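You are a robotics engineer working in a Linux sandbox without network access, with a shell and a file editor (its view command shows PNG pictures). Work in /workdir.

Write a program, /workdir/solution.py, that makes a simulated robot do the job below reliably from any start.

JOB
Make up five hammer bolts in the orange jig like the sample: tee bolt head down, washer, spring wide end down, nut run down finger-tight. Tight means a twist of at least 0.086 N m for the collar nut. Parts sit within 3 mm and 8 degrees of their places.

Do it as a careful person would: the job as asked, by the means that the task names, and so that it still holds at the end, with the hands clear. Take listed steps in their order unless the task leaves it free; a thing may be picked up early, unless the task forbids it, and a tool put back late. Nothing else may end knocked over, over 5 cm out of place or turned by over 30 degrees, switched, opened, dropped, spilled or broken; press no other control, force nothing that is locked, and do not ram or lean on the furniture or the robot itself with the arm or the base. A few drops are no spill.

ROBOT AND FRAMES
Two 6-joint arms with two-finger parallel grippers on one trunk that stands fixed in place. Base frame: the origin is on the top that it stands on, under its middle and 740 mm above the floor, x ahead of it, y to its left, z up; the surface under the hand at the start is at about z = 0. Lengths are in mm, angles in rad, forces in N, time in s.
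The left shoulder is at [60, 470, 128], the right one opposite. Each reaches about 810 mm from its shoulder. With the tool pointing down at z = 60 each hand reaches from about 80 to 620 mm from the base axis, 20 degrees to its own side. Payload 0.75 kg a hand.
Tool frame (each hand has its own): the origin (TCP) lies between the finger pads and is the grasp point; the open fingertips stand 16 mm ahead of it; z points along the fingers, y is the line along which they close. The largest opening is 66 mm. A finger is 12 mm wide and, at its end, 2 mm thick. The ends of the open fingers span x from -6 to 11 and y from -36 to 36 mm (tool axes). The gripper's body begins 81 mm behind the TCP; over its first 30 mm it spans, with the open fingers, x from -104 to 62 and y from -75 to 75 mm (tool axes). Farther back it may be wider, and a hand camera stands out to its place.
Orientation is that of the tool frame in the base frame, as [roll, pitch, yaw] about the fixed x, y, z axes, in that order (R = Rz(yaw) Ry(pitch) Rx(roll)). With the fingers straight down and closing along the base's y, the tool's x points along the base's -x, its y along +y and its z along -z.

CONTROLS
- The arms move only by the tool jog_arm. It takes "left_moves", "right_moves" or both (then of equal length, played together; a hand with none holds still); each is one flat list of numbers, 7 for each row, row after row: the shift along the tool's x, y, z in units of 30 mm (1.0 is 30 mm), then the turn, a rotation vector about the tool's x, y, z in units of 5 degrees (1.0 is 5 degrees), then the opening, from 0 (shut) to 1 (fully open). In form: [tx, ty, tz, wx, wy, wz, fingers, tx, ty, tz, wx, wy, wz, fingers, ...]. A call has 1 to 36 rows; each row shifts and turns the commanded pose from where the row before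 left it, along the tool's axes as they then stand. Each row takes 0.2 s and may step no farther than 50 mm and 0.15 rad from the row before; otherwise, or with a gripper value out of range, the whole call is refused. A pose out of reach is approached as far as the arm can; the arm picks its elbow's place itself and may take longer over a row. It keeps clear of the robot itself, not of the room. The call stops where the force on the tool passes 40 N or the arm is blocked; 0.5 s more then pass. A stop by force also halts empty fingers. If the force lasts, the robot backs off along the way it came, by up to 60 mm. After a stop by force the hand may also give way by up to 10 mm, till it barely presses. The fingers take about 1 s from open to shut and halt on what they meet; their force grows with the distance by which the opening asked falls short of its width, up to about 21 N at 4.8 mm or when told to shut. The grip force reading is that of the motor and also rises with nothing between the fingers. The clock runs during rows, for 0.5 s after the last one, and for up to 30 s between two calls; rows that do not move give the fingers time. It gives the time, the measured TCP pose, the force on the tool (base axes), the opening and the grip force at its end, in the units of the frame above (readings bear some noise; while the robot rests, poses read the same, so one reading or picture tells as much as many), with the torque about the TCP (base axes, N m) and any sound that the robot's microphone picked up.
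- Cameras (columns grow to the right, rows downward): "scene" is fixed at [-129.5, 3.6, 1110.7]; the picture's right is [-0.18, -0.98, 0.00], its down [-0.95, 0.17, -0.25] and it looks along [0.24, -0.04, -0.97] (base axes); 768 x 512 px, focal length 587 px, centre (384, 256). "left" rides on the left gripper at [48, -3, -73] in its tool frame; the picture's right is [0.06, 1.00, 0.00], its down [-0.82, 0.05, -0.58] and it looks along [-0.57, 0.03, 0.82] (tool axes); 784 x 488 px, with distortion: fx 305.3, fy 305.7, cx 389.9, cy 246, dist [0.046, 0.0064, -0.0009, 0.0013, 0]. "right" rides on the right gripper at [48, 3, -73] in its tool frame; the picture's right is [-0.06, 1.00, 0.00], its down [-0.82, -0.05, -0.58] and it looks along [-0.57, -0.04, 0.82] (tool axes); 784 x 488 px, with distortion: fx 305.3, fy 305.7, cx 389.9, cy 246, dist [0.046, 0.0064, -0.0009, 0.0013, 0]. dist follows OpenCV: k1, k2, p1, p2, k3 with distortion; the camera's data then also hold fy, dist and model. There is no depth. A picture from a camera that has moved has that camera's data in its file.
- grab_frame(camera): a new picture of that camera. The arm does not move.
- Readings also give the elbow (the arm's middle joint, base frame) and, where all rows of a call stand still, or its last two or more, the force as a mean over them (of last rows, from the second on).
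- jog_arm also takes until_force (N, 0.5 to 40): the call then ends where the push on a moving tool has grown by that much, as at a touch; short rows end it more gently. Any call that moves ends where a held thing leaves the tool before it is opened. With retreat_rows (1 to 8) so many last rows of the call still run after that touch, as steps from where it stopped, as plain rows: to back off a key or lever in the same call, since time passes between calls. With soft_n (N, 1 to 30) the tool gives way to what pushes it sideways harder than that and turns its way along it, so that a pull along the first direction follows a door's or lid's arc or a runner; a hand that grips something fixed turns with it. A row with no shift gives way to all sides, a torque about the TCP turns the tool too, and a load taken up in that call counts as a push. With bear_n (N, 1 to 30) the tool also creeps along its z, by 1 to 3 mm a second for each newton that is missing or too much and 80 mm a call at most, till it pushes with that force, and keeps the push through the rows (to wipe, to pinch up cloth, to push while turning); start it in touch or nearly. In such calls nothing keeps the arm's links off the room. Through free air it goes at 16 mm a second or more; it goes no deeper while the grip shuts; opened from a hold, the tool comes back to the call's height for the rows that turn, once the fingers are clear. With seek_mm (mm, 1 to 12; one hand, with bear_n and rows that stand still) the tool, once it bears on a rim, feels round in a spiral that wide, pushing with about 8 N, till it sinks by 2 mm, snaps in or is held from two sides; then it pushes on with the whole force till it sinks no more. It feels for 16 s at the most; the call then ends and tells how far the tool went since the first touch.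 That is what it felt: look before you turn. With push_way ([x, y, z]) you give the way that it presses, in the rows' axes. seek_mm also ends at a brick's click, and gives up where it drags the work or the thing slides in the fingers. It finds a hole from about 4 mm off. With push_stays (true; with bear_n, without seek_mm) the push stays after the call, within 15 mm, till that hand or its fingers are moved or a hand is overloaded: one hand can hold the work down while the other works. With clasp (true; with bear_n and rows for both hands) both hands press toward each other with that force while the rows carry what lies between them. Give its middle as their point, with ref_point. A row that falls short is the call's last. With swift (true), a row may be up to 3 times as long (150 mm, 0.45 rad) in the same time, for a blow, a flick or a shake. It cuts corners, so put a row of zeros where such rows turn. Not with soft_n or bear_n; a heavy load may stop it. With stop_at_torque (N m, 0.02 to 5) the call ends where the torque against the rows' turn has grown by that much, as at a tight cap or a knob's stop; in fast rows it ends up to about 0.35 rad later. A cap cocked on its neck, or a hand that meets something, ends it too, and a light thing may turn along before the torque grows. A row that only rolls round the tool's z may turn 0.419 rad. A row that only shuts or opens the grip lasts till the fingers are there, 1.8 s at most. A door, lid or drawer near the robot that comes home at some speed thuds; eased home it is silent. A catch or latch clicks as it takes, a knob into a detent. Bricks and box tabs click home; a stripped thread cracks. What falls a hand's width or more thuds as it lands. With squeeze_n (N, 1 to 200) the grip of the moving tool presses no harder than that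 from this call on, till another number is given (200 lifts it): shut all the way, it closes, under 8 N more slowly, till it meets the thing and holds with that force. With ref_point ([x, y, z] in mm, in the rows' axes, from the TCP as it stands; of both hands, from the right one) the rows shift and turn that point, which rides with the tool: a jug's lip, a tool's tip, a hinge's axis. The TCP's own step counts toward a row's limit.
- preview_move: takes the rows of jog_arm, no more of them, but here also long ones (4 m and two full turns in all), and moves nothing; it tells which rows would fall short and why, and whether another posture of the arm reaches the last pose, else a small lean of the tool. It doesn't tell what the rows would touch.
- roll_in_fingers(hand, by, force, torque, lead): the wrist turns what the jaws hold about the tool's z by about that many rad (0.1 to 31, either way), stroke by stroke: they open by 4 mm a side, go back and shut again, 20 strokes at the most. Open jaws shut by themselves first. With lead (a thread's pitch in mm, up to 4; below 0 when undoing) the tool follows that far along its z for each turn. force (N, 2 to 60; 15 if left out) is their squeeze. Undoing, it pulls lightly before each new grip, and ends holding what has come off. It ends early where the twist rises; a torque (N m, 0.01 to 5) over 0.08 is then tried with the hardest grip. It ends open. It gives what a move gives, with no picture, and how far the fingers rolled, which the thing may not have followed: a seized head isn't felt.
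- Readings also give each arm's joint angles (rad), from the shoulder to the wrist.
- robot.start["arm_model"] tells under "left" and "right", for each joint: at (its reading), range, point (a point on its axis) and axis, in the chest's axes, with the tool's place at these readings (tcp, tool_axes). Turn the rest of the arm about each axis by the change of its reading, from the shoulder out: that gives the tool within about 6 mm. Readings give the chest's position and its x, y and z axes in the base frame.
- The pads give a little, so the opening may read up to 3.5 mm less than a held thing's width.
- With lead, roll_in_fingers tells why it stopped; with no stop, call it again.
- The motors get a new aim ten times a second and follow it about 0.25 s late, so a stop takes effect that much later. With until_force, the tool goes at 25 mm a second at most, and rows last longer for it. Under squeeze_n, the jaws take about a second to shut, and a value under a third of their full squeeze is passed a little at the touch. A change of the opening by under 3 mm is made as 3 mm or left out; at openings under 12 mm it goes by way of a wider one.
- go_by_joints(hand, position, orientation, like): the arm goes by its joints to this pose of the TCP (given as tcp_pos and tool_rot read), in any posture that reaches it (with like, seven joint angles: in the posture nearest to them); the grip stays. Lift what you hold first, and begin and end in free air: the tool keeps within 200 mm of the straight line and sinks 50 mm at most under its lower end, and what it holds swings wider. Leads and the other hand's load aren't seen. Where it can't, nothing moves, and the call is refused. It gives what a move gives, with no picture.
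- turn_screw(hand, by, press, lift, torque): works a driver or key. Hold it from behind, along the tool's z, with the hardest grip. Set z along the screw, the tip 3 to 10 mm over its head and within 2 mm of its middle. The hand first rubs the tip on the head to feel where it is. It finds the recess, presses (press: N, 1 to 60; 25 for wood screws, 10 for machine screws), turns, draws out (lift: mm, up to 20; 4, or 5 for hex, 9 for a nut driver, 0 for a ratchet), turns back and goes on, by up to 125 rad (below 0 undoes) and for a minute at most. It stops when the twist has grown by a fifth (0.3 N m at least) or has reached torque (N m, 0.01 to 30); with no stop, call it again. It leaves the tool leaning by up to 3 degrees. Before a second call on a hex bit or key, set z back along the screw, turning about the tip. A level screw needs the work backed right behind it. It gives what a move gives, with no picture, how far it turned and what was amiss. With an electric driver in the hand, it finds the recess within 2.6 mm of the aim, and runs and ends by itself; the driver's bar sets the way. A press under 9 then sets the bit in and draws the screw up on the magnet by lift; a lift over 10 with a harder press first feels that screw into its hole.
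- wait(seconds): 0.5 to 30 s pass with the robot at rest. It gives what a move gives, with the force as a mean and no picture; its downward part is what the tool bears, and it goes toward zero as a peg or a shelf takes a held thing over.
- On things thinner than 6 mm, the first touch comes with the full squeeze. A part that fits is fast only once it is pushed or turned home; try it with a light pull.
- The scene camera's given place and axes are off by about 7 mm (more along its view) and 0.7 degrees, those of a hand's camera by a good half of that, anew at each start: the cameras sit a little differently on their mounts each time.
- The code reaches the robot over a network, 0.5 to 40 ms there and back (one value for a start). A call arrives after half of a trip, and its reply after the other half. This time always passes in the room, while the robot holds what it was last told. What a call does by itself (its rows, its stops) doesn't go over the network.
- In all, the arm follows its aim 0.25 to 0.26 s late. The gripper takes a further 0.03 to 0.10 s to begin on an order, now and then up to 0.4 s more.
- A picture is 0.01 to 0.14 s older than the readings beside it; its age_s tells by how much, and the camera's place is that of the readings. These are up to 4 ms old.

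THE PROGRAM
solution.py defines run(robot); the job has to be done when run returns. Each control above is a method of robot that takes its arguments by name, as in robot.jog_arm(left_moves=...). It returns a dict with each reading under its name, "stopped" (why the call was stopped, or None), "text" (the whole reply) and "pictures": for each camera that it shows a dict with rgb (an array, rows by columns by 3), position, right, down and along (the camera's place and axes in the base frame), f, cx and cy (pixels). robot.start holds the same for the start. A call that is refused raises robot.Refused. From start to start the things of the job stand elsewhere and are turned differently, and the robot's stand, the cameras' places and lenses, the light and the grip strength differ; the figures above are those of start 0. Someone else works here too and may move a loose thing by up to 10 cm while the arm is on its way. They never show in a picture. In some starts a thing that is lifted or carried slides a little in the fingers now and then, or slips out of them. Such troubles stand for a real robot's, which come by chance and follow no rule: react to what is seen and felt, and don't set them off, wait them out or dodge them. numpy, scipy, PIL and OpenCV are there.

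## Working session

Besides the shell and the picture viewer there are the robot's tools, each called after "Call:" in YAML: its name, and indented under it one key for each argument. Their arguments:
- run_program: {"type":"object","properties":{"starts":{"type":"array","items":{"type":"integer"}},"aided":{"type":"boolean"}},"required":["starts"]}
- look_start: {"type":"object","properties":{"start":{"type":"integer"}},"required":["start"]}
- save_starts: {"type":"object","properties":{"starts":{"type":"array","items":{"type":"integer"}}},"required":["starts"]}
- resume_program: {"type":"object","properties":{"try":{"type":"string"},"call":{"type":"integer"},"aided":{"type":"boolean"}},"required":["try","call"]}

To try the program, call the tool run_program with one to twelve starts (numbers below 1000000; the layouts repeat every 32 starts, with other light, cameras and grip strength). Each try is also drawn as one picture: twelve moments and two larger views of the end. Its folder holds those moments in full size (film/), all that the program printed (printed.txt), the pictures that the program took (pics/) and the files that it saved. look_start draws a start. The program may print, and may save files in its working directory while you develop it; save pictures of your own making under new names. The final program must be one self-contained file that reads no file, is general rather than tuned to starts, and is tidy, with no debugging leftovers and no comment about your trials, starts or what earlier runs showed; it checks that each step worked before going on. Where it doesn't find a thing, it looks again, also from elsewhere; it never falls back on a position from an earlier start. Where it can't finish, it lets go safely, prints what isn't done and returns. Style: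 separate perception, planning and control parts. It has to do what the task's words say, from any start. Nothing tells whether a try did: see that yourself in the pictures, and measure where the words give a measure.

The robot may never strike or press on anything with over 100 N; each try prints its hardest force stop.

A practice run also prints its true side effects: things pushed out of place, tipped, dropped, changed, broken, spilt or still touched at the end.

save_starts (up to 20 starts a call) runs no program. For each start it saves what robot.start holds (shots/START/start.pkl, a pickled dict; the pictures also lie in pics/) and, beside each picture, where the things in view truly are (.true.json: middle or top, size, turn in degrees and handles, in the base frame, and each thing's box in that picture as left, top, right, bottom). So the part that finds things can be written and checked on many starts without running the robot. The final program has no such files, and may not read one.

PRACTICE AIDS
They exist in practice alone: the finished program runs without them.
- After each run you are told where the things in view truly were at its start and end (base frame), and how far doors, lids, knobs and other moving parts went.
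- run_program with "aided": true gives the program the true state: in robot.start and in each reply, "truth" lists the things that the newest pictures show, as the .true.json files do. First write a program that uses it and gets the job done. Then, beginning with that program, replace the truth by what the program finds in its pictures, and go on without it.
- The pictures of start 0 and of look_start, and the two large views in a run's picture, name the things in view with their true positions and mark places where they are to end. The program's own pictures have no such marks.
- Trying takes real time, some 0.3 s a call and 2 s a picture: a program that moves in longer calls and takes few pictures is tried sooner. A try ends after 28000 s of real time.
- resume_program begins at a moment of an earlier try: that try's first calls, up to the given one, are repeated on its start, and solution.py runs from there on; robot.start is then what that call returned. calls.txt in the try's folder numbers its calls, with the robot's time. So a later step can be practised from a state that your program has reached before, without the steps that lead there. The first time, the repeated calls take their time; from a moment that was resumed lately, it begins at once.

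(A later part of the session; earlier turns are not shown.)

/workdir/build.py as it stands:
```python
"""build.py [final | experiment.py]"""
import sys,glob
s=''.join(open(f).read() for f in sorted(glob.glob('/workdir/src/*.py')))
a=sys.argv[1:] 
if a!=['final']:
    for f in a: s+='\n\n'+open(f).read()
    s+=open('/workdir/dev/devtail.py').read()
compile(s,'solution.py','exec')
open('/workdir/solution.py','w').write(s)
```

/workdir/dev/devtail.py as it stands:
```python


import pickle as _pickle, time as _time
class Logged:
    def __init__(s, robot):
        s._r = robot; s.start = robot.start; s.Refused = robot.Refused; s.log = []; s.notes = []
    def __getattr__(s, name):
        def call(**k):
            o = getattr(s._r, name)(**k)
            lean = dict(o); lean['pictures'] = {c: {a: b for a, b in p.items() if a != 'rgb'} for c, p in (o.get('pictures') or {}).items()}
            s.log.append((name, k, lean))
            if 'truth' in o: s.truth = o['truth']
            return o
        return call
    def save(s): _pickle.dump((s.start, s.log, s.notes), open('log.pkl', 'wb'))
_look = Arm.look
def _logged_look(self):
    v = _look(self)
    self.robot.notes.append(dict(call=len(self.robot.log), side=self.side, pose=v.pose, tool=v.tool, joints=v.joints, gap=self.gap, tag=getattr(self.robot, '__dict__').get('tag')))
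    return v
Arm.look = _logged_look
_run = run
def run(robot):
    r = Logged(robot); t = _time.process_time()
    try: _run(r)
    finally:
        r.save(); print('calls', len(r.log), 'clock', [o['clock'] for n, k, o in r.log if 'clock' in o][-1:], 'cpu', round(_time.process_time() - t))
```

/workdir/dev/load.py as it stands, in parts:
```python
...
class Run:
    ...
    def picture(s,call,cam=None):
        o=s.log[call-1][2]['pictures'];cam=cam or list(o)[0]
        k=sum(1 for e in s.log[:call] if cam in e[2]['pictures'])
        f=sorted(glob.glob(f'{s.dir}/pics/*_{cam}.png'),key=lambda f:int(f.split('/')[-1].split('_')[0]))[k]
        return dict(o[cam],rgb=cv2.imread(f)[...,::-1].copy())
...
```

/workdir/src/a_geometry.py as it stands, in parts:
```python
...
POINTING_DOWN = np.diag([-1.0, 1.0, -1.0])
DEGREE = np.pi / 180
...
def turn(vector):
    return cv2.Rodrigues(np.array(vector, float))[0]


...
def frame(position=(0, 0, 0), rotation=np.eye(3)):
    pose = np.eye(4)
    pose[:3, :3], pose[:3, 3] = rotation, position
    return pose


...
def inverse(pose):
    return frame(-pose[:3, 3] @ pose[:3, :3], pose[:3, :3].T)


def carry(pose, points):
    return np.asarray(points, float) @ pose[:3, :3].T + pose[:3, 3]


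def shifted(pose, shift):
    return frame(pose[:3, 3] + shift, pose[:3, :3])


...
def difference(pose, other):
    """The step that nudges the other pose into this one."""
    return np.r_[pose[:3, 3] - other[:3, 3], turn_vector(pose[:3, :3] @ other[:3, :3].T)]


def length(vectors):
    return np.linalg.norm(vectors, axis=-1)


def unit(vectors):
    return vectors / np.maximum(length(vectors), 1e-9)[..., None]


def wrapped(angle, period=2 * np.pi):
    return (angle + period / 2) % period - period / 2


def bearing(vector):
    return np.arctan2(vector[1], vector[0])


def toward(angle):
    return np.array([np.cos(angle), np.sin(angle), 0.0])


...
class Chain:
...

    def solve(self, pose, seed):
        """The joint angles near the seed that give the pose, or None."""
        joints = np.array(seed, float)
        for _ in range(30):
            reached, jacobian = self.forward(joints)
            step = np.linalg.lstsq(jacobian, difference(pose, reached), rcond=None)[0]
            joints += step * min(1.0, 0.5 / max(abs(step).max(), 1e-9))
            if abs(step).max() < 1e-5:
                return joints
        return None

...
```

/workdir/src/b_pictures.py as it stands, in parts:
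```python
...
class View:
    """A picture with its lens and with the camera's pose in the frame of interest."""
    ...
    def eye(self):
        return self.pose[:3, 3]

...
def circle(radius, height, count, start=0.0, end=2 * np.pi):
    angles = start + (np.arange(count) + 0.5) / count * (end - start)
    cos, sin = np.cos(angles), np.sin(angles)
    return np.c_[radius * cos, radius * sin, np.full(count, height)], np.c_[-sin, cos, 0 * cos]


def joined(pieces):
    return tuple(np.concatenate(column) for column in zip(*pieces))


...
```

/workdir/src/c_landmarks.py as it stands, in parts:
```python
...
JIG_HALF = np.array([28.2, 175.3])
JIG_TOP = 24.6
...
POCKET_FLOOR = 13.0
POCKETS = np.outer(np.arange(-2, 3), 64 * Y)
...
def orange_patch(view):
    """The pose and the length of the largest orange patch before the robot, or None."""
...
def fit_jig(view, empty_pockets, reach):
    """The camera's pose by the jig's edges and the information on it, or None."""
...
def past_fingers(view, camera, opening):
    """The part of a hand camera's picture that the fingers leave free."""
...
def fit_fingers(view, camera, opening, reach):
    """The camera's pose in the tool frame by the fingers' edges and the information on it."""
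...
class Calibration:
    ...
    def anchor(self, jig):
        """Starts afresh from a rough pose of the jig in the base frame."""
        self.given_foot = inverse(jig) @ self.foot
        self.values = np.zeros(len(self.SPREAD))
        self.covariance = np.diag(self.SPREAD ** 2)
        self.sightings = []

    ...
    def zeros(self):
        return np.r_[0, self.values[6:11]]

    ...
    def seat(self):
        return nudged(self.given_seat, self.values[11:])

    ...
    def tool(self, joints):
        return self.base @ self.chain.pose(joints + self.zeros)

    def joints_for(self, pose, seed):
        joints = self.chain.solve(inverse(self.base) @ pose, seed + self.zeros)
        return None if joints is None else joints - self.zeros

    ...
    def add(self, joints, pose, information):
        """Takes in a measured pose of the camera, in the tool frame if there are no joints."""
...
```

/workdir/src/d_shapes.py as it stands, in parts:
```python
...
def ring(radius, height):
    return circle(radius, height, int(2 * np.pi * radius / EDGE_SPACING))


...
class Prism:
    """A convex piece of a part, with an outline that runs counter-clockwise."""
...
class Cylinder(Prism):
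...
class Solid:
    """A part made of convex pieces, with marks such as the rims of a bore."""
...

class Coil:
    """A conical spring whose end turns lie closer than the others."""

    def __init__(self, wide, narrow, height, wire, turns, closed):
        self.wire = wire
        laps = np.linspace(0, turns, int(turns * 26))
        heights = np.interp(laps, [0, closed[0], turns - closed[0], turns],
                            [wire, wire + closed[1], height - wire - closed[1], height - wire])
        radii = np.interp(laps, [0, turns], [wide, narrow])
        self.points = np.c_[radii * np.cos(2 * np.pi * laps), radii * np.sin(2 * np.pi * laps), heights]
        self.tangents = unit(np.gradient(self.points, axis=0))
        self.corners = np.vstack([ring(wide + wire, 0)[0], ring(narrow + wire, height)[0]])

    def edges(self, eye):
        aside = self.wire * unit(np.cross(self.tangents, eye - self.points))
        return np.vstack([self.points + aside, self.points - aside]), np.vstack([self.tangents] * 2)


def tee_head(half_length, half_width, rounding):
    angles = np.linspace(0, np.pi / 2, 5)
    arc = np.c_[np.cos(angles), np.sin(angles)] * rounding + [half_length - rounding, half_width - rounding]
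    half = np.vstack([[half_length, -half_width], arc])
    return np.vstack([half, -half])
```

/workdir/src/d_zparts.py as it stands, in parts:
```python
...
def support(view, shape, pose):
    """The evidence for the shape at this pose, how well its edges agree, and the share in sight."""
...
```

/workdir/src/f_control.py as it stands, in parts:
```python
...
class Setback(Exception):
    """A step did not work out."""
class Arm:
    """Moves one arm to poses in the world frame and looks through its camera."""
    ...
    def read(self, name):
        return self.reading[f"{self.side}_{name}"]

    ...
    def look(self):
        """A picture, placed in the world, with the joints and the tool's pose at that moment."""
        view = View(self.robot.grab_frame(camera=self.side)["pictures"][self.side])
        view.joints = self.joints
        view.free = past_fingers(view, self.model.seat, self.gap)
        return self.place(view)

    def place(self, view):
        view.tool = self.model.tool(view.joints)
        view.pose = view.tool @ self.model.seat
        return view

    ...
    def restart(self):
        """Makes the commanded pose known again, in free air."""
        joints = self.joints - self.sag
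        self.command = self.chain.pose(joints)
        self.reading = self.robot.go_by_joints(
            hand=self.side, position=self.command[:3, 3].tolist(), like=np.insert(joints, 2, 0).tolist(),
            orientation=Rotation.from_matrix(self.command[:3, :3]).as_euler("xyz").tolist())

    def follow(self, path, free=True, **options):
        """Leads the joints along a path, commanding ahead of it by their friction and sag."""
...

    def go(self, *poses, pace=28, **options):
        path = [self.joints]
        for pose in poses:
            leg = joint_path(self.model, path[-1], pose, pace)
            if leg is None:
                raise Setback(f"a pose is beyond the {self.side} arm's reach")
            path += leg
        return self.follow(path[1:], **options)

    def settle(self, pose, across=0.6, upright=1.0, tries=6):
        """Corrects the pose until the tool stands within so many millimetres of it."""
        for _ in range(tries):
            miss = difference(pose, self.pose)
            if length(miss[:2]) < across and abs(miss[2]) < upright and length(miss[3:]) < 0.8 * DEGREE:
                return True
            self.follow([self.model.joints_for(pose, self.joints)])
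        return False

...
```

View /workdir/tmp/a.png

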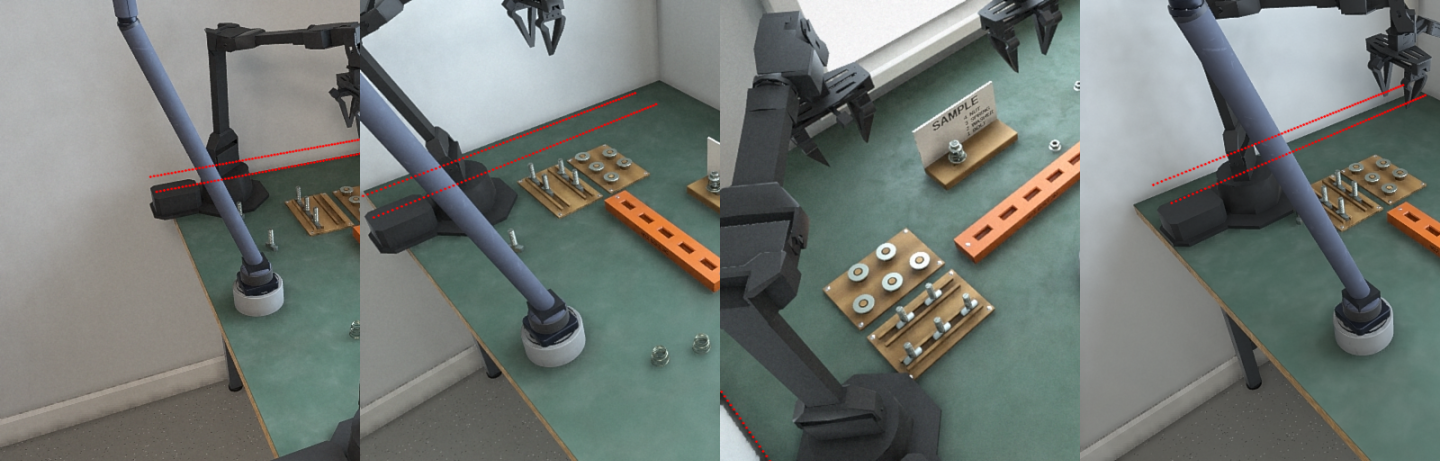

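View /workdir/runs/009_start22/film.png

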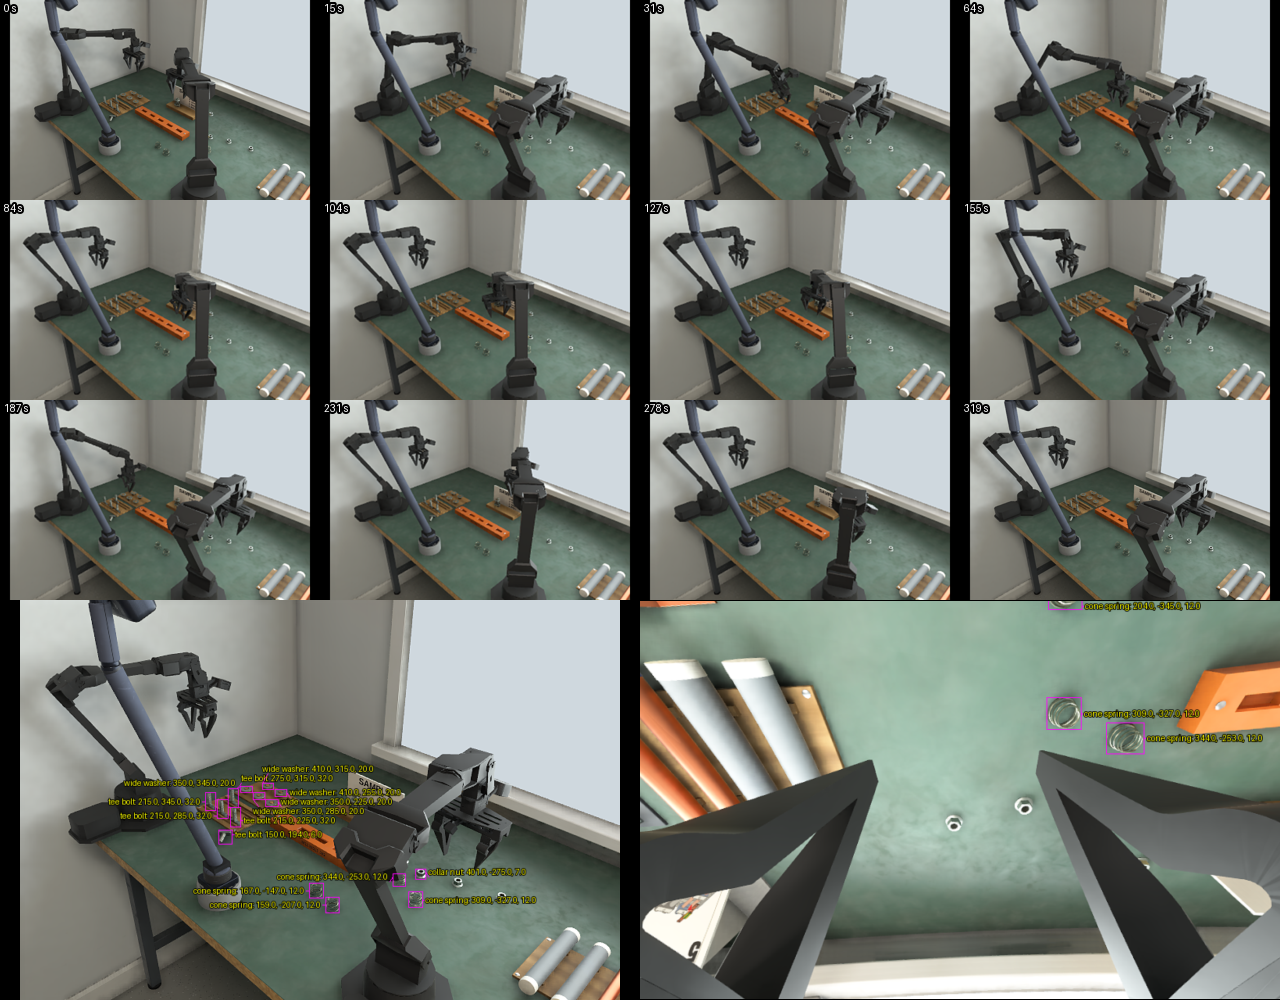

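```bash
cd /workdir
python3 - <<'E'
p='/workdir/src/d_shapes.py';s=open(p).read()
a=s.index('class Coil:');b=s.index('def tee_head')
s=s[:a]+'''class Coil:
    """A conical spring, seen as rings of wire."""

    def __init__(self, wide, narrow, height, wire, turns):
        self.wire = wire
        rings = zip(np.linspace(wide, narrow, turns), np.linspace(1.5 * wire, height - 1.5 * wire, turns))
        self.points, self.tangents = joined(circle(radius, z, 24) for radius, z in rings)
        self.corners = np.vstack([ring(wide + wire, 0)[0], ring(narrow + wire, height)[0]])
        self.pieces = [self]

    def edges(self, eye):
        aside = self.wire * unit(np.cross(self.tangents, eye - self.points))
        return np.vstack([self.points + aside, self.points - aside]), np.vstack([self.tangents] * 2)


'''+s[b:]+'''

@dataclass(frozen=True, eq=False)
class Kind:
    """A kind of part.

    rests: the tilts of its axis at which it can lie still, upright first.
    period: the turn about its axis after which it looks the same, 0 if it is round.
    seat: the height of its underside in the finished hammer bolt.
    grip, bite, width: the height on its axis where it is gripped, how far the
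    fingertips reach past that point, and how wide it is there."""

    name: str
    shape: object
    height: float
    rests: tuple
    period: float
    seat: float
    grip: float
    bite: float
    width: float

    def resting(self, tilt, heading, place):
        """Its pose when it rests so tilted, with its middle over a place on a support."""
        rotation = turn(heading * Z) @ turn(tilt * X)
        middle = rotation @ (self.height / 2 * Z)
        lowest = (self.shape.corners @ rotation[2]).min()
        return frame(place - [middle[0], middle[1], lowest], rotation)


BOLT = Kind("bolt", Solid([Prism(tee_head(17, 6, 4), 0, 10.3), Cylinder(5.9, 10.3, 51.6)], [ring(4.8, 52)]),
            height=52, rests=(0, 90 * DEGREE), period=np.pi, seat=POCKET_FLOOR, grip=43, bite=9, width=12)
WASHER = Kind("washer", Solid([Cylinder(17.9, 0, 4)], [ring(8.45, 4)]),
              height=4, rests=(0,), period=0, seat=JIG_TOP, grip=2, bite=5, width=36)
SPRING = Kind("spring", Coil(15, 11.1, 24, 0.9, 4),
              height=24, rests=(0, 99 * DEGREE, np.pi), period=0, seat=JIG_TOP + 4, grip=9, bite=3, width=30)
NUT = Kind("nut", Solid([Cylinder(12.9, 0, 3.2), Prism(circle(10.3, 0, 6)[0][:, :2], 3.2, 12.6)],
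                        [ring(5.45, 12.6), ring(5.45, 0)]),
           height=13, rests=(0, 110 * DEGREE, np.pi), period=np.pi / 3, seat=JIG_TOP + 28, grip=8, bite=3.5, width=18)
KINDS = (BOLT, WASHER, SPRING, NUT)


@dataclass(eq=False)
class Part:
    kind: Kind
    pose: np.ndarray
    evidence: float = 0.0
    agreement: float = 0.0

    @property
    def middle(self):
        return carry(self.pose, self.kind.height / 2 * Z)

    @property
    def tilt(self):
        return np.arccos(np.clip(self.pose[2, 2], -1, 1))

    @property
    def floor(self):
        return carry(self.pose, self.kind.shape.corners)[:, 2].min()
'''
open(p,'w').write(s)
p='/workdir/src/a_geometry.py';s=open(p).read()
s=s.replace('''    def solve(self, pose, seed):''','''    def elbow(self, joints):
        point = self.points[2]
        for i in (1, 0):
            point = self.points[i] + turn(self.axes[i] * (joints[i] - self.home[i])) @ (point - self.points[i])
        return point

    def solve(self, pose, seed):''')
open(p,'w').write(s)
E
cat > src/e_planning.py <<'E'


# =============================================================================
# Planning: reach, clearance and paths
# =============================================================================

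FULL_OPENING = 66.0
FINGERTIP = 16.0
WRIST_BEHIND = 200.0
WRIST_REACH = 598.0
ELBOW_OUTWARD = 36.0
HAND_OUTWARD = 105.0
SIGHT_LINE = np.array([-np.sin(9 * DEGREE), 0, np.cos(9 * DEGREE)])
FACES = np.vstack([circle(1, 0, 16, -np.pi / 16, 31 * np.pi / 16)[0], Z])


def upright(heading):
    """The tool's rotation with the fingers down and the camera looking toward the heading."""
    return turn(heading * Z) @ POINTING_DOWN


def joints_at(model, pose):
    """The joint angles for a world pose in the elbow-up posture, or None.

    The elbow may not swing out beside the robot's foot, where a wall can stand."""
    chain = model.chain
    wrist = carry(inverse(model.base) @ pose, -WRIST_BEHIND * Z) - chain.shoulder
    if not 130 < length(wrist) < WRIST_REACH:
        return None
    waist, fold = bearing(wrist), 2 * np.arccos(length(wrist) / (WRIST_REACH + 10))
    shoulder, elbow = np.arctan2(length(wrist[:2]), wrist[2]) - fold / 2 - 0.2, fold + 0.2
    roll = wrapped(bearing(-pose[:3, 0] @ model.base[:3, :3]) - waist)
    sense = np.sign(chain.axes[0, 2])
    seed = np.array([sense * waist, shoulder, elbow, 0, np.pi - shoulder - elbow, -sense * roll])
    joints = model.joints_for(pose, seed)
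    if joints is None:
        return None
    joints[5] = wrapped(joints[5])
    inside = (joints > chain.limits[:, 0] + 0.05).all() and (joints < chain.limits[:, 1] - 0.05).all()
    tucked = abs(chain.elbow(joints)[1]) < abs(chain.shoulder[1]) + ELBOW_OUTWARD
    return joints if inside and tucked and abs(joints[3]) < 1.3 and joints[4] > 0.25 else None


def joint_path(model, start, pose, pace):
    """Joint angles, row by row, that swing the tool round the shoulder to the pose, or None."""
    goal = joints_at(model, pose)
    if goal is None:
        return None
    ends = np.array([model.tool(start)[:3, 3], pose[:3, 3]]) - model.shoulder
    radii, angles = length(ends[:, :2]), np.unwrap(np.arctan2(ends[:, 1], ends[:, 0]))
    way = length([np.diff(radii)[0], radii.max() * np.diff(angles)[0], np.diff(ends[:, 2])[0]])
    twist = abs(goal - start)[[0, 3, 5]].sum() + abs((goal - start)[[1, 2, 4]].sum())
    count = int(np.ceil(1.3 * max(way / pace, twist / 0.11, 0.1)))
    path = []
    for share in np.arange(1, count + 1) / count:
        share -= 0.3 * np.sin(2 * np.pi * share) / (2 * np.pi)
        mix = np.array([1 - share, share])
        seed = mix @ [start, goal]
        position = model.shoulder + mix @ radii * toward(mix @ angles) + mix @ ends[:, 2] * Z
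        joints = model.joints_for(frame(position, model.tool(seed)[:3, :3]), seed)
        path.append(seed if joints is None else joints)
    return path


def finger_balls(opening):
    rows = []
    for up, thick in ((0, 3), (8, 6), (18, 10), (30, 15), (42, 20), (55, 28), (70, 42)):
        across = np.linspace(-6 - 0.15 * up, 9 + 0.22 * up, 3)
        rows += [[x, side * (opening / 2 + y), FINGERTIP - up, up / 14]
                 for x in across for y in (0, thick) for side in (-1, 1)]
    return np.array(rows)


def body_balls():
    grid = list(itertools.product(np.linspace(-98, 56, 8), np.linspace(-69, 69, 7)))
    rim = [(x, y) for x, y in grid if x in (-98, 56) or abs(y) == 69]
    camera = [[x, y, -68, 10] for x in (40, 58) for y in (-16, 16)]
    return np.array([[x, y, -84, 9] for x, y in grid] + [[x, y, -150, 9] for x, y in rim] + camera)


def hand_balls(opening, held=None):
    """Balls (x, y, z, radius) in the tool frame that outline the hand and what it holds."""
    balls = [finger_balls(opening), body_balls()]
    if held is not None:
        corners = carry(held.pose, held.kind.shape.corners[::2])
        balls.append(np.c_[corners, np.zeros(len(corners))])
    return np.vstack(balls)


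def block(points, grow=0.0):
    """An obstacle that stands on the table: its extent along each of the FACES."""
    return (np.asarray(points) @ FACES.T).max(0) + grow


def post(place, radius, top):
    return block(ring(radius, top)[0] + place * [1, 1, 0])


def blocks_of(part):
    return [block(carry(part.pose, piece.corners)) for piece in part.kind.shape.pieces]


def robot_blocks(models):
    """The camera mast and the arms' feet."""
    mast = np.mean([model.base[:3, 3] for model in models], axis=0)
    blocks = [post(mast, 55, 80), post(mast - 10 * X, 36, 1000)]
    for model in models:
        blocks += [post(model.shoulder, 108, 20), post(model.shoulder, 68, 85), post(model.shoulder, 48, 200),
                   post(model.shoulder - 130 * X, 70, 75)]
    return blocks


class Space:
    """The free space among a set of obstacles, for one arm."""

    def __init__(self, model, blocks):
        self.model, self.blocks = model, np.array(blocks)

    def clearance(self, pose, balls):
        """How far the balls stay from the obstacles and from the side of the bench."""
        points = carry(pose, balls[:, :3])
        extents = points @ FACES.T
        near = self.blocks[(extents.min(0) - self.blocks).max(1) < 45]
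        apart = (extents[:, None] - near).max(2).min(1, initial=45)
        sideways = abs(carry(inverse(self.model.base), points)[:, 1]) - abs(self.model.chain.shoulder[1])
        return (np.minimum(apart, HAND_OUTWARD - sideways) - balls[:, 3]).min()

    def admits(self, pose, balls, margin):
        above_table = (carry(pose, balls[:, :3])[:, 2] - balls[:, 3]).min()
        return min(above_table, self.clearance(pose, balls)) >= margin and joints_at(self.model, pose) is not None

    def raised(self, pose, height):
        """The pose at that height, moved toward or from the shoulder until the arm can take it."""
        outward = unit((pose[:3, 3] - self.model.shoulder) * [1, 1, 0])
        for shift in sorted(range(-120, 161, 20), key=abs):
            moved = shifted(pose, shift * outward + max(0.0, height - pose[2, 3]) * Z)
            if joints_at(self.model, moved) is not None:
                return moved
        return None

    def route(self, start, goal, balls, pace):
        """The joint path to the goal at the lowest height that is clear, or None."""
        begin = self.model.tool(start)
        margin = min(12.0, self.clearance(begin, balls) - 1.5, self.clearance(goal, balls) - 1.5)
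        outward = unit((begin[:3, 3] + goal[:3, 3] - 2 * self.model.shoulder) * [1, 1, 0])
        between = frame(self.model.shoulder * [1, 1, 0] + 330 * outward, upright(bearing(outward)))
        for detour, height in itertools.product((False, True), (0, 95, 120, 150, 185, 230)):
            stops = [begin, between, goal] if detour else [begin, goal]
            stops = [self.raised(stop, height) for stop in stops if stop[2, 3] < height - 5] + [goal]
            path = self.through(start, stops, pace)
            if path and all(self.passes(joints, balls, margin) for joints in path):
                return path
        return None

    def through(self, start, stops, pace):
        path = [start]
        for stop in stops:
            leg = None if stop is None else joint_path(self.model, path[-1], stop, pace)
            if leg is None:
                return None
            path += leg + leg[-1:]
        return path[1:-1]

    def passes(self, joints, balls, margin):
        chain = self.model.chain
        tucked = abs(chain.elbow(joints)[1]) < abs(chain.shoulder[1]) + ELBOW_OUTWARD + 10
        return tucked and self.clearance(self.model.tool(joints), balls) >= margin

    def viewpoint(self, target, distance, rotation):
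        """A tool pose that has the target in the picture's free strip, leaning if it must, or None."""
        across = np.cross(unit((target - self.model.shoulder) * [1, 1, 0]), Z)
        aim = self.model.seat[:3, 3] + distance * SIGHT_LINE
        for lean in (0, 0.12, -0.12, 0.25, -0.25, 0.38, -0.38, 0.5, -0.5, 0.62, 0.75):
            leaned = turn(lean * across) @ rotation
            pose = frame(target - leaned @ aim, leaned)
            if self.admits(pose, hand_balls(FULL_OPENING), 12):
                return pose
        return None
E
python3 - <<'E'
p='/workdir/src/f_control.py';s=open(p).read()
a=s.index('    def go(self');b=s.index('    def settle')
s=s[:a]+'''    def go(self, pose, pace=12, **options):
        """Moves the short way to a pose nearby."""
        path = joint_path(self.model, self.joints, pose, pace)
        if path is None:
            raise Setback(f"a pose is beyond the {self.side} arm's reach")
        return self.follow(path, **options)

    def travel(self, pose, blocks, held=None):
        """Moves to a pose through free air, past the obstacles."""
        balls = hand_balls(self.gap, held)
        for _ in range(2):
            path = Space(self.model, blocks).route(self.joints, pose, balls, pace=28 if held is None else 20)
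            if path is None:
                raise Setback(f"the {self.side} arm finds no clear way")
            if self.follow(path):
                self.restart()
            if length(difference(pose, self.pose)[:3]) < 10:
                return
            self.restart()
        raise Setback(f"the {self.side} arm was stopped on its way")

'''+s[b:]
open(p,'w').write(s)
E
cat > src/g_bench.py <<'E'


# =============================================================================
# Control: getting to know the bench
# =============================================================================

UNKNOWN_HEIGHT = 125.0

# Views of the jig: distance along it, range, heading, lean along it and lean across it.
CALIBRATION_VIEWS = ((90, 260, -0.35, 0, 0), (110, 210, 0.35, 0, 0), (90, 240, 0, -0.45, 0),
                     (110, 210, -0.3, 0, -0.3), (100, 220, 0, 0, 0.35), (120, 200, -1.1, 0, 0),
                     (120, 220, -2.0, -0.2, 0), (100, 210, -2.9, 0, 0), (150, 300, -1.2, -0.6, 0),
                     (40, 190, 0, 0, 0))


class Bench:
    """Both arms and what is known of the things round them."""

    def __init__(self, robot):
        self.robot = robot
        self.arms = [Arm(robot, "left"), Arm(robot, "right")]
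        self.fixtures = []
        self.loose = []
        self.stacks = [[] for _ in POCKETS]
        self.surveyed = False
        self.active = None

    def blocks(self, arm, without=()):
        if not self.surveyed:
            return robot_blocks([arm.model]) + [post(arm.model.shoulder, 900, BOLT.height + 15)]
        parts = [part for part in self.loose + sum(self.stacks, []) if part not in without]
        return (robot_blocks([arm.model for arm in self.arms]) + self.fixtures
                + [b for part in parts for b in blocks_of(part)])

    def space(self, arm, without=()):
        return Space(arm.model, self.blocks(arm, without))

    def park(self, arm):
        arm.travel(arm.model.base @ frame([290, arm.outward * 440, 210], upright(0)), self.blocks(arm))

    def use(self, arm):
        """Gives the bench to this arm."""
        if self.active not in (None, arm):
            self.park(self.active)
        self.active = arm

    def view_of(self, arm, target, distance, rotation):
        """A picture of the target, or None if the camera can't be taken there."""
        pose = self.space(arm).viewpoint(target, distance, rotation)
        if pose is None:
            return None
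        self.use(arm)
        arm.travel(pose, self.blocks(arm))
        return arm.look()

    def sight_jig(self, arm, view):
        """Improves the arm's calibration by the jig in this picture."""
        doubt = arm.model.doubt(view.joints, np.clip(view.eye, -JIG_HALF[1], JIG_HALF[1]) * Y)
        empty = [pocket for pocket, stack in zip(POCKETS, self.stacks) if not stack]
        found = fit_jig(view, empty, 2.5 * doubt * view.focal[0] / view.eye[2] + 6)
        if found:
            arm.model.add(view.joints, *found)
            arm.place(view)
        return bool(found)

    def sight_fingers(self, arm, view, reach):
        found = fit_fingers(view, arm.model.seat, arm.gap, reach)
        if found:
            arm.model.add(None, *found)
            view.free = past_fingers(view, arm.model.seat, arm.gap)
            arm.place(view)
        return bool(found)

    def find_jig(self, arm, guesses):
        """Looks at the guesses (poses in the base frame) until the whole jig is in one picture."""
        guesses = list(guesses)
        for _ in range(12):
            if not guesses:
                break
            arm.model.anchor(guesses.pop(0))
            view = self.view_of(arm, arm.outward * 70 * Y, 340, upright(0))
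            if view is None or not self.sight_fingers(arm, view, 10):
                continue
            view.pose = inverse(arm.model.base) @ view.pose
            patch = orange_patch(view)
            if patch is None:
                continue
            if patch[1] < 1.7 * JIG_HALF[1]:
                guesses.insert(1 if length(difference(patch[0], inverse(arm.model.base))[:3]) < 25 else 0, patch[0])
                continue
            arm.model.anchor(patch[0])
            if self.sight_fingers(arm, view, 10) and self.sight_jig(arm, view):
                return
        raise Setback("the jig was not found")

    def calibrate(self):
        for arm in self.arms:
            arm.restart()
            self.park(arm)
        patch = orange_patch(View(self.robot.grab_frame(camera="scene")["pictures"]["scene"]))
        guesses = ([patch[0]] if patch else []) + [frame([x, 0, 0]) for x in (300, 200, 400, 250, 350)]
        for arm in self.arms:
            self.use(arm)
            self.find_jig(arm, guesses)
            guesses.insert(0, inverse(arm.model.base))
            sightings = 0
            for index, (along, distance, heading, lean_along, lean_across) in enumerate(CALIBRATION_VIEWS):
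                rotation = turn([arm.outward * lean_along, lean_across, 0]) @ upright(arm.outward * heading)
                view = self.view_of(arm, arm.outward * along * Y, distance, rotation)
                sightings += view is not None and self.sight_jig(arm, view)
                if view is not None and index < 3:
                    self.sight_fingers(arm, view, 0)
            if sightings < 5:
                raise Setback(f"the {arm.side} camera sees too little of the jig")

    def sweep(self, arm, heading=0.0):
        """Pictures that cover the arm's half of the bench."""
        base = arm.model.base
        for x, lean in ((-20, 0.3), (90, 0.15), (200, 0), (310, 0), (420, 0), (530, -0.15)):
            rotation = base[:3, :3] @ turn(lean * Y) @ upright(heading)
            view = self.view_of(arm, carry(base, [x, arm.outward * 240, 0]), 330, rotation)
            if view is not None:
                yield view
E
cat > tmp/x2.py <<'E'
np.set_printoptions(precision=1, suppress=True, linewidth=200)
def run(robot):
    b = Bench(robot); b.calibrate()
    robot.tag = 'sweep'; things = {}
    for a in b.arms[::-1]:
        n = 0
        for v in b.sweep(a):
            n += 1
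            for t in robot.truth: things[tuple(t['centre'])] = t
        print(n, len(a.model.sightings), end='; ')
    robot.notes.append(dict(tag='things', things=list(things.values()), bases=[a.model.base for a in b.arms]))
    print([o['stopped'] for n, k, o in robot.log if o.get('stopped')], max(o['left_elbow'][1] for n, k, o in robot.log if 'left_elbow' in o))
E
python3 build.py tmp/x2.py
```

```text
(no output)
```

Call:
run_program:
  starts: [10,30,2,25,20,8]
  aided: true

```text
start 10: the program ran to its end; ended at 168 s after 80 calls; force stops 0; side effects: none; picture: runs/010_start10/film.png
truly, at the start (base frame, mm): tee bolt middle [215.0, 445.0, 32.0], turned -90.0 degrees; wide washer middle [350.0, 445.0, 20.0], turned -90.0 degrees; cone spring middle [109.0, -147.0, 12.0], turned -72.0 degrees; tee bolt middle [215.0, 385.0, 32.0], turned -90.0 degrees; wide washer middle [350.0, 385.0, 20.0], turned -90.0 degrees; cone spring middle [178.0, -174.0, 12.0], turned -57.0 degrees; tee bolt middle [69.0, 266.0, 26.0], turned -61.0 degrees; wide washer middle [350.0, 325.0, 20.0], turned -90.0 degrees; cone spring middle [142.0, -292.0, 12.0], turned 30.0 degrees; tee bolt middle [275.0, 415.0, 32.0], turned -90.0 degrees; wide washer middle [410.0, 415.0, 20.0], turned -90.0 degrees; cone spring middle [290.0, -153.0, 12.0], turned 97.0 degrees; tee bolt middle [275.0, 355.0, 32.0], turned -90.0 degrees; wide washer middle [410.0, 355.0, 20.0], turned -90.0 degrees; cone spring middle [219.0, -248.0, 12.0], turned -154.0 degrees; collar nut middle [464.0, -94.0, 7.0], turned 107.0 degrees
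truly, at the end (base frame, mm): tee bolt middle [215.0, 445.0, 32.0], turned -90.0 degrees; wide washer middle [350.0, 445.0, 20.0], turned -90.0 degrees; cone spring middle [109.0, -147.0, 12.0], turned -72.0 degrees; tee bolt middle [215.0, 385.0, 32.0], turned -90.0 degrees; wide washer middle [350.0, 385.0, 20.0], turned -90.0 degrees; cone spring middle [178.0, -174.0, 12.0], turned -57.0 degrees; tee bolt middle [69.0, 266.0, 26.0], turned -61.0 degrees; wide washer middle [350.0, 325.0, 20.0], turned -90.0 degrees; tee bolt middle [275.0, 415.0, 32.0], turned -90.0 degrees; wide washer middle [410.0, 415.0, 20.0], turned -90.0 degrees; cone spring middle [290.0, -153.0, 12.0], turned 97.0 degrees; tee bolt middle [275.0, 355.0, 32.0], turned -90.0 degrees; wide washer middle [410.0, 355.0, 20.0], turned -90.0 degrees; collar nut middle [464.0, -94.0, 7.0], turned 107.0 degrees; collar nut middle [352.0, -141.0, 7.0], turned 145.0 degrees; collar nut middle [381.0, -230.0, 7.0], turned 109.0 degrees
6 15; 6 15; [] 501.0
calls 80 clock [167.5] cpu 4

start 30: the program ran to its end; ended at 173 s after 80 calls; force stops 0; side effects: none; picture: runs/010_start30/film.png
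truly, at the start (base frame, mm): tee bolt middle [215.0, 445.0, 32.0], turned -90.0 degrees; wide washer middle [350.0, 445.0, 20.0], turned -90.0 degrees; cone spring middle [122.0, -27.0, 12.0], turned -77.0 degrees; tee bolt middle [215.0, 385.0, 32.0], turned -90.0 degrees; wide washer middle [350.0, 385.0, 20.0], turned -90.0 degrees; cone spring middle [348.0, -257.0, 12.0], turned -42.0 degrees; tee bolt middle [215.0, 325.0, 32.0], turned -90.0 degrees; wide washer middle [350.0, 325.0, 20.0], turned -90.0 degrees; cone spring middle [77.0, -250.0, 12.0], turned 73.0 degrees; tee bolt middle [275.0, 415.0, 32.0], turned -90.0 degrees; wide washer middle [410.0, 415.0, 20.0], turned -90.0 degrees; cone spring middle [260.0, -172.0, 12.0], turned 85.0 degrees; tee bolt middle [275.0, 355.0, 32.0], turned -90.0 degrees; wide washer middle [410.0, 355.0, 20.0], turned -90.0 degrees; cone spring middle [270.0, -237.0, 12.0], turned 173.0 degrees; collar nut middle [342.0, -155.0, 7.0], turned 73.0 degrees
truly, at the end (base frame, mm): tee bolt middle [215.0, 445.0, 32.0], turned -90.0 degrees; wide washer middle [350.0, 445.0, 20.0], turned -90.0 degrees; tee bolt middle [215.0, 385.0, 32.0], turned -90.0 degrees; wide washer middle [350.0, 385.0, 20.0], turned -90.0 degrees; cone spring middle [348.0, -257.0, 12.0], turned -42.0 degrees; tee bolt middle [215.0, 325.0, 32.0], turned -90.0 degrees; wide washer middle [350.0, 325.0, 20.0], turned -90.0 degrees; cone spring middle [77.0, -250.0, 12.0], turned 73.0 degrees; tee bolt middle [275.0, 415.0, 32.0], turned -90.0 degrees; wide washer middle [410.0, 415.0, 20.0], turned -90.0 degrees; cone spring middle [260.0, -172.0, 12.0], turned 85.0 degrees; tee bolt middle [275.0, 355.0, 32.0], turned -90.0 degrees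; wide washer middle [410.0, 355.0, 20.0], turned -90.0 degrees; cone spring middle [270.0, -237.0, 12.0], turned 173.0 degrees; collar nut middle [342.0, -155.0, 7.0], turned 73.0 degrees; collar nut middle [562.0, -306.0, 7.0], turned 81.0 degrees
6 15; 6 15; [] 494.9
calls 80 clock [172.9] cpu 4

start 2: the program ran to its end; ended at 169 s after 78 calls; force stops 0; side effects: none; picture: runs/010_start2/film.png
truly, at the start (base frame, mm): tee bolt middle [48.0, 290.0, 26.0], turned -31.0 degrees; wide washer middle [350.0, 345.0, 20.0], turned -90.0 degrees; cone spring middle [112.0, -48.0, 12.0], turned 110.0 degrees; tee bolt middle [244.0, 307.0, 32.0], turned -78.0 degrees; wide washer middle [350.0, 285.0, 20.0], turned -90.0 degrees; cone spring middle [234.0, -226.0, 12.0], turned 10.0 degrees; tee bolt middle [215.0, 225.0, 32.0], turned -90.0 degrees; wide washer middle [350.0, 225.0, 20.0], turned -90.0 degrees; cone spring middle [258.0, -433.0, 12.0], turned 56.0 degrees; tee bolt middle [275.0, 315.0, 32.0], turned -90.0 degrees; wide washer middle [410.0, 315.0, 20.0], turned -90.0 degrees; cone spring middle [329.0, -263.0, 12.0], turned 106.0 degrees; tee bolt middle [163.0, 96.0, 26.0], turned -21.0 degrees; wide washer middle [410.0, 255.0, 20.0], turned -90.0 degrees; cone spring middle [297.0, -365.0, 12.0], turned -161.0 degrees; collar nut middle [408.0, -213.0, 7.0], turned -105.0 degrees
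truly, at the end (base frame, mm): tee bolt middle [48.0, 290.0, 26.0], turned -31.0 degrees; wide washer middle [350.0, 345.0, 20.0], turned -90.0 degrees; cone spring middle [112.0, -48.0, 12.0], turned 110.0 degrees; tee bolt middle [244.0, 307.0, 32.0], turned -78.0 degrees; wide washer middle [350.0, 285.0, 20.0], turned -90.0 degrees; cone spring middle [234.0, -226.0, 12.0], turned 10.0 degrees; tee bolt middle [215.0, 225.0, 32.0], turned -90.0 degrees; wide washer middle [350.0, 225.0, 20.0], turned -90.0 degrees; cone spring middle [258.0, -433.0, 12.0], turned 56.0 degrees; tee bolt middle [275.0, 315.0, 32.0], turned -90.0 degrees; wide washer middle [410.0, 315.0, 20.0], turned -90.0 degrees; cone spring middle [329.0, -263.0, 12.0], turned 106.0 degrees; tee bolt middle [163.0, 96.0, 26.0], turned -21.0 degrees; wide washer middle [410.0, 255.0, 20.0], turned -90.0 degrees; cone spring middle [297.0, -365.0, 12.0], turned -161.0 degrees; collar nut middle [408.0, -213.0, 7.0], turned -105.0 degrees
6 15; 6 15; [] 500.0
calls 78 clock [168.9] cpu 4

start 25: the program ran to its end; ended at 173 s after 78 calls; force stops 0; side effects: none; picture: runs/010_start25/film.png
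truly, at the start (base frame, mm): tee bolt middle [165.0, 345.0, 32.0], turned -90.0 degrees; wide washer middle [300.0, 345.0, 20.0], turned -90.0 degrees; cone spring middle [103.0, -216.0, 12.0], turned -104.0 degrees; tee bolt middle [165.0, 285.0, 32.0], turned -90.0 degrees; wide washer middle [300.0, 285.0, 20.0], turned -90.0 degrees; cone spring middle [82.0, -279.0, 12.0], turned -54.0 degrees; tee bolt middle [102.0, 76.0, 26.0], turned 143.0 degrees; wide washer middle [300.0, 225.0, 20.0], turned -90.0 degrees; cone spring middle [288.0, -317.0, 12.0], turned 59.0 degrees; tee bolt middle [96.0, 336.0, 26.0], turned 130.0 degrees; wide washer middle [360.0, 315.0, 20.0], turned -90.0 degrees; cone spring middle [208.0, -293.0, 12.0], turned 134.0 degrees; tee bolt middle [225.0, 255.0, 32.0], turned -90.0 degrees; wide washer middle [360.0, 255.0, 20.0], turned -90.0 degrees; cone spring middle [202.0, -391.0, 12.0], turned -170.0 degrees; collar nut middle [317.0, -234.0, 7.0], turned 61.0 degrees
truly, at the end (base frame, mm): tee bolt middle [165.0, 345.0, 32.0], turned -90.0 degrees; wide washer middle [300.0, 345.0, 20.0], turned -90.0 degrees; cone spring middle [103.0, -216.0, 12.0], turned -104.0 degrees; tee bolt middle [165.0, 285.0, 32.0], turned -90.0 degrees; wide washer middle [300.0, 285.0, 20.0], turned -90.0 degrees; cone spring middle [82.0, -279.0, 12.0], turned -54.0 degrees; tee bolt middle [102.0, 76.0, 26.0], turned 143.0 degrees; wide washer middle [300.0, 225.0, 20.0], turned -90.0 degrees; cone spring middle [288.0, -317.0, 12.0], turned 59.0 degrees; tee bolt middle [96.0, 336.0, 26.0], turned 130.0 degrees; wide washer middle [360.0, 315.0, 20.0], turned -90.0 degrees; cone spring middle [208.0, -293.0, 12.0], turned 134.0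 degrees; tee bolt middle [225.0, 255.0, 32.0], turned -90.0 degrees; wide washer middle [360.0, 255.0, 20.0], turned -90.0 degrees; cone spring middle [202.0, -391.0, 12.0], turned -170.0 degrees; collar nut middle [317.0, -234.0, 7.0], turned 61.0 degrees
6 15; 6 15; [] 502.0
calls 78 clock [173.4] cpu 4

start 20: the program ran to its end; ended at 171 s after 78 calls; force stops 0; side effects: none; picture: runs/010_start20/film.png
truly, at the start (base frame, mm): wide washer middle [350.0, 345.0, 20.0], turned -90.0 degrees; wide washer middle [350.0, 285.0, 20.0], turned -90.0 degrees; cone spring middle [234.0, -208.0, 12.0], turned -33.0 degrees; tee bolt middle [85.0, 191.0, 26.0], turned -9.0 degrees; wide washer middle [350.0, 225.0, 20.0], turned -90.0 degrees; cone spring middle [187.0, -391.0, 12.0], turned 64.0 degrees; tee bolt middle [275.0, 315.0, 32.0], turned -90.0 degrees; wide washer middle [410.0, 315.0, 20.0], turned -90.0 degrees; cone spring middle [253.0, -276.0, 12.0], turned 88.0 degrees; tee bolt middle [275.0, 255.0, 32.0], turned -90.0 degrees; wide washer middle [410.0, 255.0, 20.0], turned -90.0 degrees; cone spring middle [361.0, -341.0, 12.0], turned 165.0 degrees; collar nut middle [414.0, -182.0, 7.0], turned -73.0 degrees; collar nut middle [437.0, -234.0, 7.0], turned 101.0 degrees; collar nut middle [435.0, -283.0, 7.0], turned 11.0 degrees; collar nut middle [587.0, -152.0, 7.0], turned -19.0 degrees
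truly, at the end (base frame, mm): tee bolt middle [215.0, 345.0, 32.0], turned -90.0 degrees; wide washer middle [350.0, 345.0, 20.0], turned -90.0 degrees; cone spring middle [122.0, -149.0, 12.0], turned -82.0 degrees; tee bolt middle [215.0, 285.0, 32.0], turned -90.0 degrees; wide washer middle [350.0, 285.0, 20.0], turned -90.0 degrees; cone spring middle [234.0, -208.0, 12.0], turned -33.0 degrees; tee bolt middle [85.0, 191.0, 26.0], turned -9.0 degrees; wide washer middle [350.0, 225.0, 20.0], turned -90.0 degrees; cone spring middle [187.0, -391.0, 12.0], turned 64.0 degrees; tee bolt middle [275.0, 315.0, 32.0], turned -90.0 degrees; wide washer middle [410.0, 315.0, 20.0], turned -90.0 degrees; cone spring middle [253.0, -276.0, 12.0], turned 88.0 degrees; tee bolt middle [275.0, 255.0, 32.0], turned -90.0 degrees; wide washer middle [410.0, 255.0, 20.0], turned -90.0 degrees; cone spring middle [361.0, -341.0, 12.0], turned 165.0 degrees; collar nut middle [414.0, -182.0, 7.0], turned -73.0 degrees
6 15; 6 15; [] 502.9
calls 78 clock [170.5] cpu 4

start 8: the program ran to its end; ended at 172 s after 78 calls; force stops 0; side effects: none; picture: runs/010_start8/film.png
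truly, at the start (base frame, mm): tee bolt middle [215.0, 345.0, 32.0], turned -90.0 degrees; wide washer middle [350.0, 345.0, 20.0], turned -90.0 degrees; cone spring middle [140.0, -175.0, 12.0], turned -77.0 degrees; tee bolt middle [215.0, 285.0, 32.0], turned -90.0 degrees; wide washer middle [350.0, 285.0, 20.0], turned -90.0 degrees; cone spring middle [145.0, -243.0, 12.0], turned -7.0 degrees; tee bolt middle [215.0, 225.0, 32.0], turned -90.0 degrees; wide washer middle [350.0, 225.0, 20.0], turned -90.0 degrees; tee bolt middle [57.0, 339.0, 26.0], turned 48.0 degrees; wide washer middle [410.0, 315.0, 20.0], turned -90.0 degrees; cone spring middle [337.0, -250.0, 12.0], turned 87.0 degrees; tee bolt middle [87.0, 182.0, 26.0], turned -71.0 degrees; wide washer middle [410.0, 255.0, 20.0], turned -90.0 degrees; cone spring middle [397.0, -260.0, 12.0], turned -156.0 degrees; collar nut middle [381.0, -164.0, 7.0], turned 73.0 degrees; collar nut middle [431.0, -320.0, 7.0], turned 97.0 degrees
truly, at the end (base frame, mm): tee bolt middle [215.0, 345.0, 32.0], turned -90.0 degrees; wide washer middle [350.0, 345.0, 20.0], turned -90.0 degrees; cone spring middle [140.0, -175.0, 12.0], turned -77.0 degrees; tee bolt middle [215.0, 285.0, 32.0], turned -90.0 degrees; wide washer middle [350.0, 285.0, 20.0], turned -90.0 degrees; cone spring middle [145.0, -243.0, 12.0], turned -7.0 degrees; tee bolt middle [215.0, 225.0, 32.0], turned -90.0 degrees; tee bolt middle [57.0, 339.0, 26.0], turned 48.0 degrees; wide washer middle [410.0, 315.0, 20.0], turned -90.0 degrees; cone spring middle [337.0, -250.0, 12.0], turned 87.0 degrees; tee bolt middle [87.0, 182.0, 26.0], turned -71.0 degrees; wide washer middle [410.0, 255.0, 20.0], turned -90.0 degrees;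 cone spring middle [397.0, -260.0, 12.0], turned -156.0 degrees; collar nut middle [381.0, -164.0, 7.0], turned 73.0 degrees; collar nut middle [431.0, -320.0, 7.0], turned 97.0 degrees; collar nut middle [330.0, -350.0, 7.0], turned 135.0 degrees
6 15; 6 15; [] 504.0
calls 78 clock [171.9] cpu 4
```

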